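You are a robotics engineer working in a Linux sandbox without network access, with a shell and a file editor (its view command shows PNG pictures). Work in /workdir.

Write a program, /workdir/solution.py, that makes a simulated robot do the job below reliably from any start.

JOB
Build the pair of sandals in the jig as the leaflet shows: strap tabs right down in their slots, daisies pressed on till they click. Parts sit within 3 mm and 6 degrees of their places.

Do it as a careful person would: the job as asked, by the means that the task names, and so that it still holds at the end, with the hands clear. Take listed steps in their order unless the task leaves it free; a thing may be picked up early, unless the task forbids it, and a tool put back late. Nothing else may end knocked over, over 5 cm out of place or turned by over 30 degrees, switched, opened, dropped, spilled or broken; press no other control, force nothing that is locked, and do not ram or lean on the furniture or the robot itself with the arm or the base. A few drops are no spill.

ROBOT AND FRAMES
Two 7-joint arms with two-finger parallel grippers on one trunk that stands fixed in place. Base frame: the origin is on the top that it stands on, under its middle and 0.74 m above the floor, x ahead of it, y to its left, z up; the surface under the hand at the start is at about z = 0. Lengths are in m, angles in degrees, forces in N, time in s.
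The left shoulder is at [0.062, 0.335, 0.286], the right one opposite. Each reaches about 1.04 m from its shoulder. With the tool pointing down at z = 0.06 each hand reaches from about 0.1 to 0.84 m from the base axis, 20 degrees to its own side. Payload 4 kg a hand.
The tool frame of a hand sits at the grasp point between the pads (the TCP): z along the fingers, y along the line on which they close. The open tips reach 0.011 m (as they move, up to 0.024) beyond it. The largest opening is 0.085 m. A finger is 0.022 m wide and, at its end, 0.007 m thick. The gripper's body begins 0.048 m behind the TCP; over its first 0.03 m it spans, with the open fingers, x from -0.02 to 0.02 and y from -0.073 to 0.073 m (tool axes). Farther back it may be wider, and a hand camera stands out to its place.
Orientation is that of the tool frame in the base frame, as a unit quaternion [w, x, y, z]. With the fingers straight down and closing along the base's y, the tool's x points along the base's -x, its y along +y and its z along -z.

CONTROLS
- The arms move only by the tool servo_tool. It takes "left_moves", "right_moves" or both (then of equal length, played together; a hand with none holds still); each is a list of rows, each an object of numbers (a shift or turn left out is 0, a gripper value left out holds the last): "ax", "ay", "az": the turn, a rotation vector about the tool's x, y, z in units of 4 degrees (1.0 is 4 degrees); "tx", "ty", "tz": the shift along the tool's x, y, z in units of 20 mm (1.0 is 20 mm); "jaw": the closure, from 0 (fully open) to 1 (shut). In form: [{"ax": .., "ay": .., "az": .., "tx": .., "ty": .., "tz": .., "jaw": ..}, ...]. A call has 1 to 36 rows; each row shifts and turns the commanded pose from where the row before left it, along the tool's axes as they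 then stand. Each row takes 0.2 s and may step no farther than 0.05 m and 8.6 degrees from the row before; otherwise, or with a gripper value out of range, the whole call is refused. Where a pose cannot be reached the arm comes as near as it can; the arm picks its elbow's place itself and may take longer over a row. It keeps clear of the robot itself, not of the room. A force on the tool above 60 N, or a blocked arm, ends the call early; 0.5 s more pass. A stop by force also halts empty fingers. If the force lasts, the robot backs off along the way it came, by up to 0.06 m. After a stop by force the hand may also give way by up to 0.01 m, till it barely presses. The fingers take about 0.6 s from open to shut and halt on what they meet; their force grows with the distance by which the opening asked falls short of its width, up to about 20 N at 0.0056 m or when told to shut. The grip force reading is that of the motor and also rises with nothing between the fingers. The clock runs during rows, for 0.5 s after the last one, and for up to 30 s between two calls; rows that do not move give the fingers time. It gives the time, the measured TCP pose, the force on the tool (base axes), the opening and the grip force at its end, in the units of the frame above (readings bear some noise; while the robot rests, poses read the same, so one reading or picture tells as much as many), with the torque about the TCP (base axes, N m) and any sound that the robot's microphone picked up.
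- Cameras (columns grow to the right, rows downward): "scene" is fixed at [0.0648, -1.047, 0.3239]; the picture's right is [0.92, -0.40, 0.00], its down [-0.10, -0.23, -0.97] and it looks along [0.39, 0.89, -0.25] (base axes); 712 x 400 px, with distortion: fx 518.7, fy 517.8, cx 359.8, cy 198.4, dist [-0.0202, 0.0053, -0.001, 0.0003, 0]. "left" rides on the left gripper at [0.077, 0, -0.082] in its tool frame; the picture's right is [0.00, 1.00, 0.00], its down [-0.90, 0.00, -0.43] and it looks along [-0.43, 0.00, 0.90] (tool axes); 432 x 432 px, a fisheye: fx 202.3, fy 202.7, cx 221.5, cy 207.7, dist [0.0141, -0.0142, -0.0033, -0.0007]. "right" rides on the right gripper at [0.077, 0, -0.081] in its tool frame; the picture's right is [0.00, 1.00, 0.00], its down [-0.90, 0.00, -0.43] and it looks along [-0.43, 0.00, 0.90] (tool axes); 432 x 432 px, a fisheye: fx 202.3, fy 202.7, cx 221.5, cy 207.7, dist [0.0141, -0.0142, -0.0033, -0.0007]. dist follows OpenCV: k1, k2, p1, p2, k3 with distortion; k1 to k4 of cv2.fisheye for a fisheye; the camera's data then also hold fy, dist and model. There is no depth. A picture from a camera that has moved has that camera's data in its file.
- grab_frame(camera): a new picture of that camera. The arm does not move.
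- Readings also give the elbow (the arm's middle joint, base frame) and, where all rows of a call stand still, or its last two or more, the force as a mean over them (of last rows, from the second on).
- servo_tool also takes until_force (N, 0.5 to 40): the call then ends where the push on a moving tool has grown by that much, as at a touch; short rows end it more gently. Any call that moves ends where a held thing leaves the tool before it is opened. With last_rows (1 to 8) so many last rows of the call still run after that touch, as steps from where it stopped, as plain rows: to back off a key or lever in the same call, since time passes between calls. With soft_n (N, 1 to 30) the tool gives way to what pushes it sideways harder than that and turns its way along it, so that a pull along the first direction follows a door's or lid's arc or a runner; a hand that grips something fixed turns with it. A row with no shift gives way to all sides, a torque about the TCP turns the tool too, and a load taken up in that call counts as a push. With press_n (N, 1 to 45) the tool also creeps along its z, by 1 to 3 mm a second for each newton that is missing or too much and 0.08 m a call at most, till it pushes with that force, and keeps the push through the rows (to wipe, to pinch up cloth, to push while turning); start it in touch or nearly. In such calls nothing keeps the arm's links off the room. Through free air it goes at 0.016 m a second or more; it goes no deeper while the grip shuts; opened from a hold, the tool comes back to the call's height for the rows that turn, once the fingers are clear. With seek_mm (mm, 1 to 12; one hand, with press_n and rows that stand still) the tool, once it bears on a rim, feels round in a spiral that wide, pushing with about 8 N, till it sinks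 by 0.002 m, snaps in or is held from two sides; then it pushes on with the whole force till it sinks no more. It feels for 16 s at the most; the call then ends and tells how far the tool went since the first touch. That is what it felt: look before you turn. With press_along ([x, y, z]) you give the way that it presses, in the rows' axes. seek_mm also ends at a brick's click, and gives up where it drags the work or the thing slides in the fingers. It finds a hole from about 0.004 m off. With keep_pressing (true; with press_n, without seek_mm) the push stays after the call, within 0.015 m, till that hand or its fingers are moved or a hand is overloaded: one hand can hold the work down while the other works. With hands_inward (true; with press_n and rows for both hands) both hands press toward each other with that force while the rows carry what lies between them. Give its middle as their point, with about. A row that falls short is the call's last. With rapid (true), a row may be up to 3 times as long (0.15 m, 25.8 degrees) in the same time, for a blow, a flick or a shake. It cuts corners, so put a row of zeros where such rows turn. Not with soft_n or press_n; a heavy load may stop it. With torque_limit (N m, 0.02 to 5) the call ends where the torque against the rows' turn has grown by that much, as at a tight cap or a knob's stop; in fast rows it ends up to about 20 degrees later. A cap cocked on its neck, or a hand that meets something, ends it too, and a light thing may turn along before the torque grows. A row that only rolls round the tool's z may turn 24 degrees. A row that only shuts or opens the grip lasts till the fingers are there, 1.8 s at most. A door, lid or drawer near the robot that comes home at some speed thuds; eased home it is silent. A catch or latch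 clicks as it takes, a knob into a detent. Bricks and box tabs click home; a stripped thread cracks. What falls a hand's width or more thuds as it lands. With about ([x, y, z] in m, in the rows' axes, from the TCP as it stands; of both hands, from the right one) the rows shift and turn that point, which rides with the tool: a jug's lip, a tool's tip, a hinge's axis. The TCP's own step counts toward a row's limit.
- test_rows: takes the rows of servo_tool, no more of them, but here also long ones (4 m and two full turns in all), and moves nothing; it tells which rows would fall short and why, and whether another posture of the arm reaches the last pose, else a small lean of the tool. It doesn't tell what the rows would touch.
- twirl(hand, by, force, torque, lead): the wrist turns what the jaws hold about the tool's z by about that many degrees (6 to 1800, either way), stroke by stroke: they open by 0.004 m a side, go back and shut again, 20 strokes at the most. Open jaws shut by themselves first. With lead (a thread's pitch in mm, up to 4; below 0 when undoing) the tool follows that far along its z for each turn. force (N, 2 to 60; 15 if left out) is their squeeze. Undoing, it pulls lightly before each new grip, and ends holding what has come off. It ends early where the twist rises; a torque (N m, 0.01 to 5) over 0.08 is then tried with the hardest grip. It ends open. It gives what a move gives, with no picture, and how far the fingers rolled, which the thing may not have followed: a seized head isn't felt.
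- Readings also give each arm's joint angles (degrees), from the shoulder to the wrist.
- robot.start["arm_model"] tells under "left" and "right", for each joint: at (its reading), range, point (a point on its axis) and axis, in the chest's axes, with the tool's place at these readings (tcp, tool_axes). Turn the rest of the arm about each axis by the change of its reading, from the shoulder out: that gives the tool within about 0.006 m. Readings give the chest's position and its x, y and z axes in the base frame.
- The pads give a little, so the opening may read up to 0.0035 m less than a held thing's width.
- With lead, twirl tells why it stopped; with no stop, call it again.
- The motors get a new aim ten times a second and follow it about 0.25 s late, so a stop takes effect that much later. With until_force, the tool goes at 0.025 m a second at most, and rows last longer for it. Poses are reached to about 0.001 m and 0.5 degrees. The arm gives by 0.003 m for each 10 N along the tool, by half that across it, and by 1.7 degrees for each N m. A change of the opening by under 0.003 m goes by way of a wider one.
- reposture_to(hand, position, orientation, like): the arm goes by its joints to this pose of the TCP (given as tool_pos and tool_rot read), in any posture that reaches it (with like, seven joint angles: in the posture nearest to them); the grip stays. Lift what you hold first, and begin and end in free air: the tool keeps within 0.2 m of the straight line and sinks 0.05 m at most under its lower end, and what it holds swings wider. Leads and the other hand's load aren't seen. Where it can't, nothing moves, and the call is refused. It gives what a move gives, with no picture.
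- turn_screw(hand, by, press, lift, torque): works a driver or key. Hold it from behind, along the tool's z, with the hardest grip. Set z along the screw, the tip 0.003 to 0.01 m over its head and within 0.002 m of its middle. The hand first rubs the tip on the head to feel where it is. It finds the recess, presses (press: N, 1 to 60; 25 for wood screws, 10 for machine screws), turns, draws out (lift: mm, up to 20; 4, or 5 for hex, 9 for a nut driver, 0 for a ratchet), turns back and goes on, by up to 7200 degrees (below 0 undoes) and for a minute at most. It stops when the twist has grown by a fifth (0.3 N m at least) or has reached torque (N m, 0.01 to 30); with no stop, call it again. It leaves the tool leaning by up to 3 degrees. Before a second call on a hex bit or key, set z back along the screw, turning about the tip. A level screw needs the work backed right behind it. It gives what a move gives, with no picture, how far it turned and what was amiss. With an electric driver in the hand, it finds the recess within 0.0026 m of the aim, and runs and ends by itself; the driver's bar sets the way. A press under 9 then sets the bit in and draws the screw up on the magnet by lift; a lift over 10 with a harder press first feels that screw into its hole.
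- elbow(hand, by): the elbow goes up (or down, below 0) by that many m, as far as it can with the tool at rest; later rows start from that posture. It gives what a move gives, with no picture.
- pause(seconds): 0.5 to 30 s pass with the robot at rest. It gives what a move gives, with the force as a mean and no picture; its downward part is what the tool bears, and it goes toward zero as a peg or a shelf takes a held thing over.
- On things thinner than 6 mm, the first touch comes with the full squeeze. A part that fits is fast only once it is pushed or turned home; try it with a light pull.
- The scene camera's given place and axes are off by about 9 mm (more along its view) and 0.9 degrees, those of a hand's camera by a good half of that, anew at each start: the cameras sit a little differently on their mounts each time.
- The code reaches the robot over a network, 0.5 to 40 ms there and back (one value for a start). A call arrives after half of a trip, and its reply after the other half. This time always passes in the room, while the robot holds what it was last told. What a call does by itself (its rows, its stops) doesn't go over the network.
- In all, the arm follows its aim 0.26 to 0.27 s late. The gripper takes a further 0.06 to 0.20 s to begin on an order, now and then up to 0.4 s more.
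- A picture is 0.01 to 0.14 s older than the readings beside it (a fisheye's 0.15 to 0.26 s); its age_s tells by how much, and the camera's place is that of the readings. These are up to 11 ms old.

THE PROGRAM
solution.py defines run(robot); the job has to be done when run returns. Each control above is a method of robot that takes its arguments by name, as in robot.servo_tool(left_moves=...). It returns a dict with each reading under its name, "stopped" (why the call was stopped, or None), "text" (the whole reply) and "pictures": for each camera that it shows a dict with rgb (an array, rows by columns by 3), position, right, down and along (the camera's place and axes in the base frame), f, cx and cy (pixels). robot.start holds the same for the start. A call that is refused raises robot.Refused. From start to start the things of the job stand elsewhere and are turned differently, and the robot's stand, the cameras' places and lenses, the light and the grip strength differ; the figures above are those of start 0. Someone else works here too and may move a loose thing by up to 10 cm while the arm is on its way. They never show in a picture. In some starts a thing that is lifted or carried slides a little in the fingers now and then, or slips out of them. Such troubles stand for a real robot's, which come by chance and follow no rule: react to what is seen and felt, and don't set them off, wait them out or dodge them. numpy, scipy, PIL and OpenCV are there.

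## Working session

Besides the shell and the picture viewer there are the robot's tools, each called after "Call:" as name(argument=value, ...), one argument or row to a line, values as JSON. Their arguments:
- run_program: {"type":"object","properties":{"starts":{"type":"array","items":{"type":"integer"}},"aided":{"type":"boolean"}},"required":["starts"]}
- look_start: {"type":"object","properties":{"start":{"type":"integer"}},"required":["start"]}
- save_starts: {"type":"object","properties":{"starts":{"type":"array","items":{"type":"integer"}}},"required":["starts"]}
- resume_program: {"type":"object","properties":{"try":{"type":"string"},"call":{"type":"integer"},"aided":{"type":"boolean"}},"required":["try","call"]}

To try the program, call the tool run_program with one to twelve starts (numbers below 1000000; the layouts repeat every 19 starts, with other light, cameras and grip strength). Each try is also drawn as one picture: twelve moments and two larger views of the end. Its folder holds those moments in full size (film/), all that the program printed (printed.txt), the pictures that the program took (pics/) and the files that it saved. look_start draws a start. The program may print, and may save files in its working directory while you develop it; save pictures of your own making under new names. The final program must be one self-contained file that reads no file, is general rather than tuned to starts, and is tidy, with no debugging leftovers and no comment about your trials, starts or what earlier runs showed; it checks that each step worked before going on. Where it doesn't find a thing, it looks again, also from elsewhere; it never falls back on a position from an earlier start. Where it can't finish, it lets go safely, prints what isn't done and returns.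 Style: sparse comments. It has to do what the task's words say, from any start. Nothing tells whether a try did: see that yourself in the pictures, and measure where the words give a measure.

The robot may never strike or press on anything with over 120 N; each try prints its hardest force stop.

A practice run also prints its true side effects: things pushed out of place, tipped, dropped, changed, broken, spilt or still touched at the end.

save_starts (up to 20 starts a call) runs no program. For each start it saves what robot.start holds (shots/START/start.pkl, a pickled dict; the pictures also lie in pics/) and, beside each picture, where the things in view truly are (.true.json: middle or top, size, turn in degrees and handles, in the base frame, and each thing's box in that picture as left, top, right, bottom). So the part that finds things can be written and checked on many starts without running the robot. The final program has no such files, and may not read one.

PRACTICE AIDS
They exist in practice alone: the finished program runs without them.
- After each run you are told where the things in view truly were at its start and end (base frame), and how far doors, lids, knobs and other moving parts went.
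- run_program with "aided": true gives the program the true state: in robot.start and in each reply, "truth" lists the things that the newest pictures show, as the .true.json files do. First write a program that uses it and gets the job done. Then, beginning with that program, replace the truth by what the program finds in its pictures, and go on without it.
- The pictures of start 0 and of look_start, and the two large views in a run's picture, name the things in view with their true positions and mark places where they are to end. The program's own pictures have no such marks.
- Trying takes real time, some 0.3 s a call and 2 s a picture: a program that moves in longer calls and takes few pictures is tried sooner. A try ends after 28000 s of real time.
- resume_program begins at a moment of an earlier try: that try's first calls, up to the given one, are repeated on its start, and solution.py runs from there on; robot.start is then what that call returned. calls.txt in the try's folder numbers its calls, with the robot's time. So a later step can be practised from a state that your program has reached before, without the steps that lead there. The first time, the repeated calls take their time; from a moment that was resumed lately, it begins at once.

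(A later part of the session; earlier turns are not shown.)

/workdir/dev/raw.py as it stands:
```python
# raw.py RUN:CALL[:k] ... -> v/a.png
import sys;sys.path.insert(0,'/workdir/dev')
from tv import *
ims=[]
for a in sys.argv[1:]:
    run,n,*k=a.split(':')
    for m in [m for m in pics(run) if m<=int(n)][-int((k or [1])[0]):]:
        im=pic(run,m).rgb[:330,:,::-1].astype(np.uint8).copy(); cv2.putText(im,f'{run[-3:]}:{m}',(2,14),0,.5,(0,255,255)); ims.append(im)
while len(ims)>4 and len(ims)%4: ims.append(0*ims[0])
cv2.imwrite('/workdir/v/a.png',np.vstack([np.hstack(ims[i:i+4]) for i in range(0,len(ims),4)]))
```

View /workdir/v/a.png

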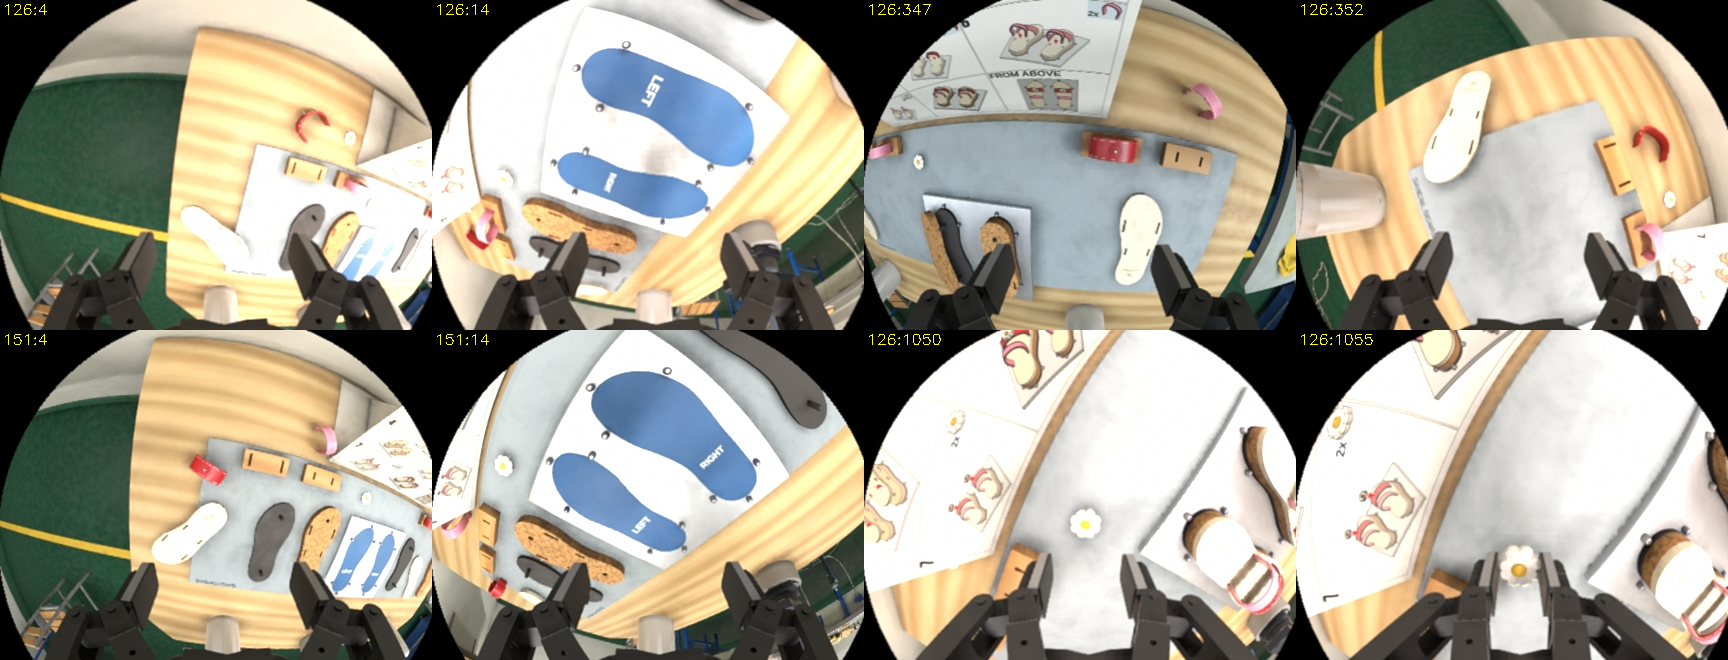

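```bash
cd /workdir; grep -E "SETBACK|RETRY|SQUARE|UNSEATED|JIG MOVED|PUSH|DROP" runs/026_*/log.txt | grep -v "slipped out" | sed 's/runs.026_start//; s/.log.txt//; s/ yaw.*//' | cut -c1-90 | awk '{$3=""; printf "%s; ", $0}'; echo; ./E 026_start145 380 640 | cut -c1-150
```

```text
133: 137  DROP cork [269.2 -94.2 71.8]; 133: 193  DROP cork [290.3 -79.9 96.3]; 133: 410  DROP footbed [265.2 -205.5 71.0]; 133: 514  DROP toe strap [371.5 -237.0 76.5]; 133: 675  DROP daisy [318.0 -25.2 112.9]; 133: 702  SETBACK the daisy sits oddly in the fingers; 133: 728  DROP daisy [321.5 72.3 85.0]; 133: 787  DROP daisy [329.7 -168.1 113.5]; 133: 807  DROP daisy [330.4 -168.3 113.0]; 138: 174  DROP cork [281.9 -623.3 197.3]; 138: 352  DROP toe strap [355.2 -222.3 76.5]; 138: 481  DROP daisy [372.4 -39.4 102.0]; 138: 501  DROP daisy [376.3 -39.1 89.5]; 138: 556  DROP daisy [381.2 -215.9 112.8]; 138: 582  DROP daisy [446.1 -162.9 115.2]; 142: 97  SETBACK the fingers cannot get round the sole; 142: 121  DROP sole [336.2 -249.2 54.2]; 142: 213  DROP cork [310.0 -79.3 71.8]; 142: 302  SETBACK the cork is not to be found; 142: 315  SETBACK the hands cannot get at the cork; 142: 315  PUSH right [425.5 -80.3 73.8]; 142: 398  DROP footbed [339.8 -25.9 61.8]; 142: 499  DROP toe strap [433.0 45.6 96.5]; 142: 555  DROP toe strap [379.2 -182.5 77.2]; 142: 828  DROP daisy [402.6 -26.5 112.6]; 142: 854  DROP daisy [424.3 9.8 196.9]; 142: 881  DROP daisy [427.2 10.5 98.8]; 142: 968  DROP daisy [380.2 -165.0 114.2]; 142:1053 1761  daisy [378.5 -162.5 103.1]; 142:1070 1811  the hands cannot get at the daisy; 142:1076 1846  the hands cannot get at the daisy; 142:1083 1882  the hands cannot get at the daisy; 142:1094 1935  the hands cannot get at the daisy; 142:1101 1973  the hands cannot get at the daisy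; 142:1108 2003  the hands cannot get at the daisy; 142:1115 2036  the hands cannot get at the daisy; 142:1122 2072  the hands cannot get at the daisy; 145: 139  DROP cork [265.6 -58.3 71.0]; 145: 231  DROP footbed [205.7 -67.7 75.4]; 145: 293  RETRY; 145: 332  DROP footbed [241.9 -178.5 69.6]; 145: 517  DROP instep strap [249.0 -158.3 65.9]; 145: 519  SETBACK the right hand did not get where it was sent; 145: 633  SETBACK the instep strap is not to be found; 145: 716  SETBACK the instep strap is not to be found; 146: 102  DROP sole [399.4 -214.4 50.6]; 146: 153  SETBACK the fingers cannot get round the cork; 146: 286  DROP footbed [295.8 -237.2 71.1]; 146: 295  SETBACK the hands cannot get at the footbed; 146: 295  PUSH right [315.2 -126.4 71.5]; 146: 365  DROP toe strap [272.3 -71.6 75.3]; 146: 447  DROP toe strap [364.2 -128.8 76.1]; 146: 632  DROP daisy [350.1 -32.7 99.7]; 146: 659  SETBACK the daisy sits oddly in the fingers; 146: 672  SETBACK the hands cannot get at the daisy; 146: 673  PUSH left [460.4 16.3 37.0]; 146: 697  DROP daisy [254.3 -87.7 122.9]; 146: 758  DROP daisy [370.6 -132.4 132.2]; 146: 826  DROP daisy [360.3 -254.9 138.2]; 146: 959  SETBACK the hands cannot get at the daisy; 146: 959  PUSH right [546.7 -74.8 47.2]; 146:1085 1961  the daisy is not to be found; 146:1198 2225  the hands cannot get at the daisy; 146:1198 2225  right [546.6 -76.9 45.1]; 146:1314 2534  the hands cannot get at the daisy; 146:1314 2534  right [547.3 -86.9 45.1]; 146:1434 2841  the daisy is not to be found; 146:1442 2859  the hands cannot get at the daisy; 151: 137  DROP cork [322.6 16.3 71.0]; 151: 193  DROP cork [324.8 -275.8 71.0]; 151: 259  DROP footbed [334.6 43.1 95.2]; 151: 463  DROP toe strap [381.0 -67.7 76.1]; 151: 529  RETRY; 151: 639  DROP daisy [475.7 73.7 53.4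]; 151: 659  DROP daisy [434.5 61.7 133.5]; 151: 689  SETBACK the daisy sits oddly in the fingers; 151: 748  DROP daisy [387.0 -81.0 108.8]; 151: 775  SETBACK the daisy sits oddly in the fingers; 151: 795  DROP daisy [364.6 -135.3 111.2]; 151: 849  DROP daisy [407.8 -167.8 113.1]; 
 383   576 hover toe strap [459.3 -329.7 11.5] yaw 179.9 lean 0.4 q 0.84
 386   583 width 0.0645 0.0632633431797068 off -0.4 -0.2
 388   584 grip [ 0.  -0.2 -0.1  0.4  0.3  0.1] q 0.82
 391   591 grip [-0.2 -0.1 -0.   0.2 -0.3  0.3] q 0.87
 391   591 base footbed [235.6 -153.7 45.2] yaw 177.4 lean 0.0 q 0.89
 399   612 grip [ 0.2  0.1  0.  -0.3  0.4 -0. ] q 0.83
 401   616    at [ 0.3 -1.1  0.5 -0.3 -0.2  0.4] [-0.1  1.1  3.4]
 402   618    at [ 0.4 -1.1  0.2 -0.4 -0.1  0.5] [-0.6  0.3 13. ]
 411   627 seated rise 0.9 toe strap [195.3 -152.1 41.1] yaw -1.7 lean 0.0 q 0.76
 411   627 ===== toe strap -1
 419   640 locate toe strap [535.2 225.9 14.3] yaw 52.1 lean 89.5 q 0.68
 419   640 plan l89/1(0.4) l90/0(0.3) l90/30(0.4) l0/60(1.7) l0/0(0.0) l0/0(0.1) 259
 423   647 hover toe strap [535.0 226.4 14.3] yaw 51.0 lean 89.5 q 0.70
 426   654 width 0.0643 0.0632633431797068 off 1.2 0.8
 428   655 grip [ 0.3 -0.1  0.  -0.2 -0.9  0.4] q 0.75
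 431   660 grip [-0.1 -0.   0.   0.   0.1  0. ] q 0.71
 441   670 locate toe strap [303.2 125.9 23.4] yaw -39.7 lean 89.9 q 0.77
 441   670 plan l90/30(0.4) l0/60(1.7) l0/0(0.0) l0/0(0.1) 64
 445   676 hover toe strap [303.9 125.7 23.4] yaw -40.0 lean 89.8 q 0.80
 448   683 width 0.0642 0.0632633431797068 off 0.5 0.4
 450   684 grip [-0.4  0.  -0.5 -0.  -0.1  0.1] q 0.85
 453   689 grip [ 0.4 -0.   0.   0.1  0.6 -0. ] q 0.84
 467   718 locate toe strap [364.0 166.3 10.5] yaw -80.0 lean 0.4 q 0.82
 467   718 plan l0/0(0.0) l0/0(0.1) 2
 471   724 hover toe strap [364.0 166.2 10.5] yaw -80.4 lean 0.3 q 0.74
 474   731 width 0.0644 0.0632633431797068 off 0.7 0.5
 476   732 grip [-0.1 -0.1  0.5  0.3 -0.2 -0.5] q 0.87
 479   736 grip [ 0.3 -0.   0.1  0.   0.6 -0.1] q 0.82
 479   736 base footbed [239.8 -43.4 45.2] yaw 178.0 lean 0.0 q 0.89
 483   739 grip [ 0.1  0.   0.1  0.1  0.2 -0.1] q 0.75
 485   743    at [ 0.4  0.1  0.5 -0.  -0.2 -0. ] [-0.3  0.8  4.1]
 486   745    at [ 0.6  0.   0.3 -0.  -0.5 -0. ] [ 1.   1.8 15. ]
 495   754 seated rise 0.9 toe strap [200.2 -41.4 41.1] yaw -2.6 lean 0.0 q 0.80
 495   754 ===== instep strap 1
 503   767 locate instep strap [548.9 -451.4 0.6] yaw -42.1 lean 0.2 q 0.76
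 503   767 plan r0/15(0.4) r0/15(0.4) 2
 507   776 hover instep strap [549.4 -451.8 0.5] yaw -41.7 lean 0.1 q 0.76
 510   782 width 0.0529 0.05221342614461812 off -0.7 0.8
 512   784 grip [-0.7 -0.1 -0.6  0.2 -0.3 -0.1] q 0.81
 515   788 grip [-0.2  0.2 -0.  -0.3 -0.4  0.2] q 0.73
 515   788 base footbed [236.0 -153.6 45.1] yaw 177.7 lean 0.0 q 0.88
 517   789 DROP instep strap [249.0 -158.3 65.9] yaw -2.1 lean 0.2
 519   792 SETBACK the right hand did not get where it was sent
 528   799 locate instep strap [246.2 -254.0 85.0] yaw -152.1 lean 158.9 q 0.34
 528   799 sightings [('[455.7 101.6 41.4] yaw 1.7 lean 45.1', '0.54'), ('[428.6 44.5 93.7] yaw 124.9 lean 126.1', '0.42'), ('[225.2 -266.5 57.6] yaw 
 536   818 locate instep strap [458.3 110.5 10.7] yaw 0.8 lean 1.8 q 0.79
 542   827 locate instep strap [459.0 114.2 12.3] yaw -0.1 lean 7.1 q 0.87
 553   839 sightings [('[461.1 69.3 77.0] yaw 9.2 lean 122.6', '0.88'), ('[463.3 55.6 95.0] yaw 11.9 lean 129.1', '0.85')]
 561   860 locate instep strap [458.8 111.1 10.7] yaw -178.9 lean 2.7 q 0.80
 567   869 locate instep strap [458.5 109.0 11.7] yaw 0.2 lean 3.0 q 0.85
 587   891 sightings [('[222.6 -249.0 38.8] yaw 141.0 lean 78.6', '0.43')]
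 593   906 locate instep strap [234.0 -277.0 32.1] yaw 104.1 lean 74.8 q 0.17
 621   943 sightings [('[265.4 -265.8 13.7] yaw 8.8 lean 38.7', '0.36'), ('[227.3 -26.6 73.4] yaw -1.7 lean 3.3', '0.34')]
 627   960 locate instep strap [263.4 -263.1 8.8] yaw 8.0 lean 30.7 q 0.31
 633   966 locate instep strap [215.4 -30.7 62.3] yaw -0.5 lean 4.4 q 0.21
 633   966 SETBACK the instep strap is not to be found
 639   974 locate instep strap [275.1 -264.5 29.6] yaw 111.4 lean 40.5 q 0.20
 639   974 sightings []
```

```bash
cd /workdir && awk '$1>=515 && $1<=528' runs/026_start145/log.txt | cut -c1-210; echo; grep -B3 "sits oddly" runs/026*/log.txt | cut -c1-170 | grep -v "   \. "; ./E 026_start146 826 1090 | cut -c1-190; python3 dev/raw.py 026_start133:702 026_start146:659 026_start151:689 026_start151:775 026_start146:959:2 026_start142:1070:2
```

```text
 515   788 grip [-0.2  0.2 -0.  -0.3 -0.4  0.2] q 0.73
 515   788 base footbed [236.0 -153.6 45.1] yaw 177.7 lean 0.0 d [ 0.4  0.1 -0.   0.   0.   0.3] q 0.88
 517   789    . right 3  err 1.2 0.3 [ 250.9 -158.6  112.5] F [ 0.  -0.2  0.4] J [ 32  21   1 127 -12  44 -24] w 52.9 
 517   789 DROP instep strap [249.0 -158.3 65.9] yaw -2.1 lean 0.2
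 518   790    . right 2  err 0.1 0.0 [ 250.9 -158.6  112.4] F [-0.8  0.4  0.4] J [ 32  21   1 127 -12  44 -24] w 61.0 
 519   792    . right 2  err 7.9 0.3 [ 253.8 -158.6  119.7] F [ 3.1 -1.2 18.9] J [ 32  20   1 127 -12  46 -24] w 32.2 
 519   792 SETBACK the right hand did not get where it was sent
 521   793    . right 11  err 229.9 2.9 [ 267.8 -190.9  129.1] F [-0.3  0.7  0. ] J [ 24  18   2 127 -12  48 -14] w 0.0 stopped in row 3: the held thing left the tool
 522   795    . right 6  err 0.2 0.1 [ 285.2 -194.5  197. ] F [ 0.  -0.7  0.5] J [ 24  12   3 118  -9  63 -16] w 0.0 
 524   797    . right 7  err 1.5 0.3 [ 284.5 -128.   147. ] F [ 0.7  0.1 -0.1] J [ 50  13   9 126  -3  41 -64] w 85.0 
 527   799    . right 6  err 2.4 0.3 [ 244.6 -251.   149.5] F [0.1 0.  0.9] J [ 22  10  15 134 -14  51 -23] w 85.0 
 528   799 locate instep strap [246.2 -254.0 85.0] yaw -152.1 lean 158.9 d [ -19.5  -65.4   29.4 -139.9  102.6  -28.6] q 0.34
 528   799 sightings [('[455.7 101.6 41.4] yaw 1.7 lean 45.1', '0.54'), ('[428.6 44.5 93.7] yaw 124.9 lean 126.1', '0.42'), ('[225.2 -266.5 57.6] yaw 91.0 lean 97.7', '0.35')]

runs/026_start133/log.txt- 699  1065 grip [-0.4 -0.1 -0.   0.3  0.   0. ] q 0.62
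runs/026_start133/log.txt- 702  1068 grip [-0.8  0.  -0.  -0.1 -0.  -0.1] q 0.21
runs/026_start133/log.txt: 702  1068 SETBACK the daisy sits oddly in the fingers
--
runs/026_start146/log.txt- 656   982 grip [ 0.   0.2 -0.  -0.  -0.  -0.4] q 0.61
runs/026_start146/log.txt- 659   990 grip [-0.7 -0.1  0.   0.2 -0.   0. ] q 0.32
runs/026_start146/log.txt: 659   990 SETBACK the daisy sits oddly in the fingers
--
runs/026_start151/log.txt- 689  1021 grip [-1.4  0.  -0.   0.  -0.  -0.1] q 0.17
runs/026_start151/log.txt: 689  1021 SETBACK the daisy sits oddly in the fingers
--
runs/026_start151/log.txt- 772  1171 grip [ 0.1  0.1  0.   0.  -0.  -0.1] q 0.43
runs/026_start151/log.txt- 775  1175 grip [-1.7 -0.  -0.  -0.1 -0.   0.1] q 0.12
runs/026_start151/log.txt: 775  1175 SETBACK the daisy sits oddly in the fingers
 826  1317 DROP daisy [360.3 -254.9 138.2] yaw 7.6 lean 11.2
 828  1320 SETBACK the daisy slipped out of the fingers
 834  1324 locate daisy [362.1 -253.4 55.2] yaw -22.7 lean 152.0 q 0.34
 834  1324 sightings [('[366.4 -301.2 19.8] yaw -144.1 lean 179.5', '0.89'), ('[577.7 -195.0 52.4] yaw -177.1 lean 161.4', '0.49')]
 840  1344 locate daisy [366.7 -301.0 19.1] yaw 168.7 lean 175.8 q 0.86
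 840  1344 plan r176/44(3.3) r90/45(3.8) r90/45(3.0) r0/45(4.2) 1000
 844  1378 hover daisy [367.1 -300.9 19.1] yaw 167.1 lean 175.8 q 0.86
 847  1384 width 0.0269 0.027 off -0.5 -0.3
 849  1385 grip [ 0.6  0.  -0.  -0.2  0.   0.2] q 0.66
 852  1389 grip [-0.9  0.1 -0.   0.  -0.  -0.2] q 0.45
 862  1400 locate daisy [434.8 -533.5 30.2] yaw 3.0 lean 90.0 q 0.41
 862  1400 sightings [('[431.5 -532.0 17.8] yaw 9.6 lean 47.5', '0.35')]
 868  1421 locate daisy [433.5 -536.3 25.7] yaw -2.3 lean 124.7 q 0.45
 877  1438 sightings [('[269.2 -136.1 52.4] yaw 159.1 lean 149.0', '0.62'), ('[287.5 -162.4 91.6] yaw 52.4 lean 142.7', '0.48'), ('[434.6 -537.1 26.2]
 887  1479 locate daisy [265.3 -138.4 41.4] yaw 143.1 lean 34.0 q 0.36
 893  1488 locate daisy [292.6 -161.4 94.2] yaw -16.6 lean 143.4 q 0.18
 915  1521 sightings [('[433.8 -537.3 25.2] yaw -1.7 lean 128.9', '0.43'), ('[544.8 -346.4 50.2] yaw -100.8 lean 149.4', '0.41'), ('[46.2 -277.3 80.4]
 921  1555 locate daisy [433.6 -536.9 26.9] yaw 4.2 lean 129.4 q 0.45
 927  1564 locate daisy [546.9 -347.0 52.0] yaw -82.8 lean 145.2 q 0.26
 953  1600 sightings [('[565.2 -49.6 30.6] yaw -10.8 lean 160.2', '0.57'), ('[554.6 -302.9 35.7] yaw -125.1 lean 150.4', '0.47'), ('[435.3 -538.4 20.0
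 959  1638 locate daisy [565.4 -50.3 27.3] yaw 146.2 lean 147.7 q 0.54
 959  1638 SETBACK the hands cannot get at the daisy
 959  1638 PUSH right [546.7 -74.8 47.2] yaw 0.0 lean 180.0 [ 1.84402502 79.9787445   0.00031753]
 974  1695 locate daisy [567.8 27.3 23.4] yaw 127.5 lean 144.5 q 0.44
 974  1695 sightings [('[564.8 -146.3 85.7] yaw -7.9 lean 144.0', '0.53'), ('[569.3 -36.5 55.3] yaw -41.5 lean 143.1', '0.32')]
 982  1721 locate daisy [564.4 -147.4 87.3] yaw 101.7 lean 151.6 q 0.16
 988  1728 locate daisy [570.0 -34.1 53.3] yaw -118.1 lean 138.4 q 0.41
 999  1749 sightings [('[562.2 -324.1 14.9] yaw 93.0 lean 151.3', '0.63'), ('[554.8 -290.1 55.5] yaw -139.9 lean 153.6', '0.40'), ('[557.6 -54.1 62.2]
1007  1789 locate daisy [557.1 -324.4 -1.3] yaw 113.1 lean 29.4 q 0.47
1013  1796 locate daisy [555.4 -287.9 53.2] yaw 40.0 lean 137.0 q 0.35
1035  1829 sightings [('[433.2 -537.5 23.5] yaw 49.9 lean 130.9', '0.44'), ('[544.5 -346.1 49.9] yaw 156.7 lean 162.2', '0.40')]
1041  1864 locate daisy [432.0 -532.1 19.1] yaw -10.5 lean 48.8 q 0.43
1047  1874 locate daisy [545.8 -346.5 47.4] yaw 52.0 lean 150.1 q 0.24
1073  1913 sightings [('[562.6 -326.5 26.3] yaw -125.9 lean 151.8', '0.58'), ('[556.4 -301.7 38.6] yaw -129.4 lean 144.9', '0.42'), ('[432.7 -533.1 18
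1079  1949 locate daisy [561.1 -326.5 27.7] yaw -72.3 lean 139.6 q 0.46
1085  1961 locate daisy [556.5 -305.3 38.0] yaw -100.3 lean 119.8 q 0.31
1085  1961 SETBACK the daisy is not to be found
```

View /workdir/v/a.png

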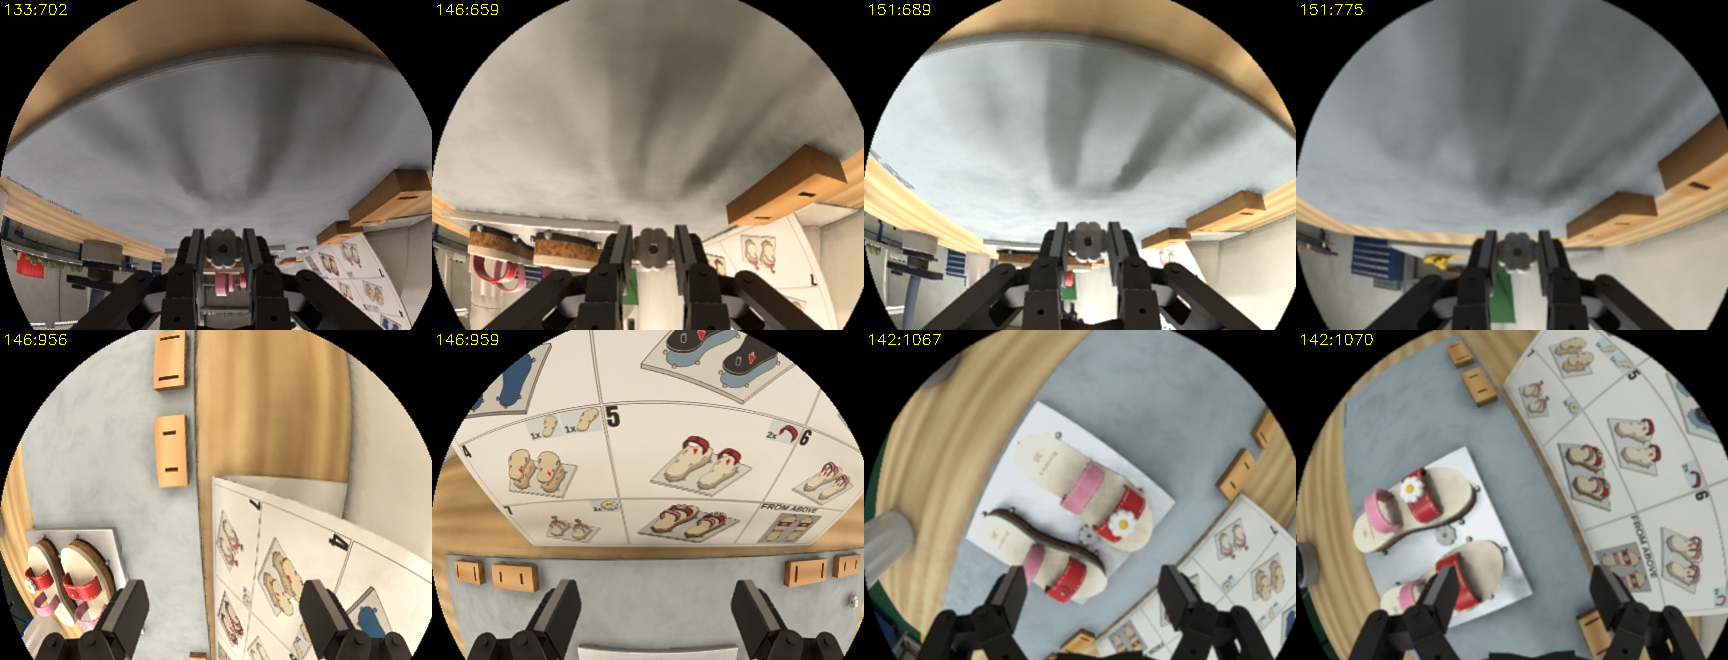

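```bash
cd /workdir && ./E 026_start133 690 728 | cut -c1-150;  ./E 026_start146 645 697 | cut -c1-150; ./E 026_start151 675 712 | cut -c1-150;  ./E 026_start151 765 795 | cut -c1-150; cat dev/crop.py; python3 dev/crop.py 026_start146 853 922 434 -536 23
```

```text
 690  1038 locate daisy [362.9 17.5 23.6] yaw -35.2 lean 144.1 q 0.82
 690  1038 plan l144/10(3.3) l90/45(2.4) l90/45(3.0) l0/45(2.7) 528
 694  1057 hover daisy [362.6 18.0 23.6] yaw -35.6 lean 144.1 q 0.80
 697  1064 width 0.0267 0.027 off -0.0 -0.8
 699  1065 grip [-0.4 -0.1 -0.   0.3  0.   0. ] q 0.62
 702  1068 grip [-0.8  0.  -0.  -0.1 -0.  -0.1] q 0.21
 702  1068 SETBACK the daisy sits oddly in the fingers
 711  1078 locate daisy [332.1 236.9 26.5] yaw -33.0 lean 0.0 q 0.36
 711  1078 sightings [('[326.7 248.5 8.1] yaw 14.5 lean 2.0', '0.89'), ('[443.7 -34.2 21.2] yaw -2.5 lean 1.1', '0.83'), ('[266.8 -1.8 90.0] yaw 122.5
 717  1105 locate daisy [327.8 248.1 8.8] yaw 14.9 lean 0.0 q 0.92
 717  1105 plan l0/0(0.7) l0/0(0.5) 2
 721  1108 hover daisy [327.6 248.4 8.8] yaw 14.3 lean 0.1 q 0.88
 724  1115 width 0.0283 0.027 off 0.4 -0.4
 726  1116 grip [-0.6  0.  -0.  -0.1 -0.   0.1] q 0.65
 728  1118 DROP daisy [321.5 72.3 85.0] yaw -23.1 lean 0.1
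 647   956 locate daisy [345.3 -12.2 19.6] yaw -3.5 lean 179.3 q 0.89
 647   956 plan l179/46(2.6) l90/45(4.0) l90/30(3.8) l0/60(3.4) 564
 651   974 hover daisy [345.7 -12.1 19.6] yaw -0.7 lean 179.3 q 0.82
 654   980 width 0.0274 0.027 off 1.1 0.2
 656   982 grip [ 0.   0.2 -0.  -0.  -0.  -0.4] q 0.61
 659   990 grip [-0.7 -0.1  0.   0.2 -0.   0. ] q 0.32
 659   990 SETBACK the daisy sits oddly in the fingers
 672  1013 locate daisy [429.7 29.2 17.6] yaw 172.0 lean 84.1 q 0.60
 672  1013 SETBACK the hands cannot get at the daisy
 673  1019 PUSH left [460.4 16.3 37.0] yaw 0.0 lean 180.0 [-34.170806    20.79317238   0.00012903]
 686  1035 locate daisy [406.2 51.7 9.4] yaw -153.7 lean 0.0 q 0.88
 686  1035 plan l0/0(0.5) l0/0(0.6) 2
 690  1044 hover daisy [406.6 51.5 9.5] yaw -153.7 lean 0.1 q 0.90
 693  1049 width 0.0275 0.027 off 0.6 0.1
 695  1051 grip [ 0.1 -0.3 -0.  -0.  -0.   0.4] q 0.72
 697  1054 DROP daisy [254.3 -87.7 122.9] yaw -177.3 lean 0.2
 677   993 hover daisy [499.3 93.3 19.5] yaw -167.9 lean 175.9 q 0.70
 680  1000 width 0.0273 0.027 off -0.1 0.8
 682  1001 grip [ 0.6  0.3 -0.  -0.4  0.  -0.2] q 0.69
 689  1021 grip [-1.4  0.  -0.   0.  -0.  -0.1] q 0.17
 689  1021 SETBACK the daisy sits oddly in the fingers
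 698  1031 locate daisy [370.4 350.3 9.4] yaw -148.7 lean 0.0 q 0.79
 698  1031 plan l0/0(0.8) l0/0(0.8) 2
 702  1040 hover daisy [370.7 350.3 9.4] yaw -149.0 lean 0.1 q 0.78
 705  1046 width 0.0285 0.027 off -0.5 -0.4
 707  1047 grip [-0.2  0.2 -0.  -0.1 -0.   0.2] q 0.68
 710  1050 grip [-0.2  0.  -0.  -0.1 -0.   0.1] q 0.73
 710  1050 base toe strap [377.5 46.4 40.2] yaw 179.5 lean 0.0 q 0.84
 767  1163 hover daisy [384.7 -145.2 20.2] yaw -91.7 lean 174.8 q 0.75
 770  1169 width 0.0277 0.027 off 0.2 0.7
 772  1171 grip [ 0.1  0.1  0.   0.  -0.  -0.1] q 0.43
 775  1175 grip [-1.7 -0.  -0.  -0.1 -0.   0.1] q 0.12
 775  1175 SETBACK the daisy sits oddly in the fingers
 784  1186 locate daisy [434.8 -346.0 22.2] yaw 23.9 lean 79.9 q 0.56
 784  1186 plan r80/50(4.0) r0/30(2.7) 24
 788  1200 hover daisy [434.8 -346.2 22.2] yaw 23.7 lean 79.9 q 0.62
 791  1206 width 0.0283 0.028399999999999998 off -2.6 -1.6
 793  1208 grip [-0.1  0.5 -0.  -0.4 -0.  -0.3] q 0.53
 795  1212 DROP daisy [364.6 -135.3 111.2] yaw 74.5 lean 18.4
# crop.py RUN lo hi x y z [size] : crops round a point in all pictures that show it
import sys;sys.path.insert(0,'/workdir/dev')
from tv import *
run=sys.argv[1]; lo,hi=map(int,sys.argv[2:4]); P=np.array([list(map(float,sys.argv[4:7]))])*1e-3; n=int((sys.argv[7:] or [80])[0]); ims=[]
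for m in pics(run):
    if lo<=m<=hi and len(ims)<16:
        s=pic(run,m)
        if s.shows(P)[0]:
            im=cv2.resize(cv2.getRectSubPix(s.rgb[...,::-1].astype(np.uint8),(n,n),tuple(map(float,s.project(P)[0]))),(200,200),interpolation=cv2.INTER_CUBIC); cv2.putText(im,str(m),(2,14),0,.5,(0,0,255)); ims.append(im)
cv2.imwrite('/workdir/v/a.png',grid(ims,8))
```

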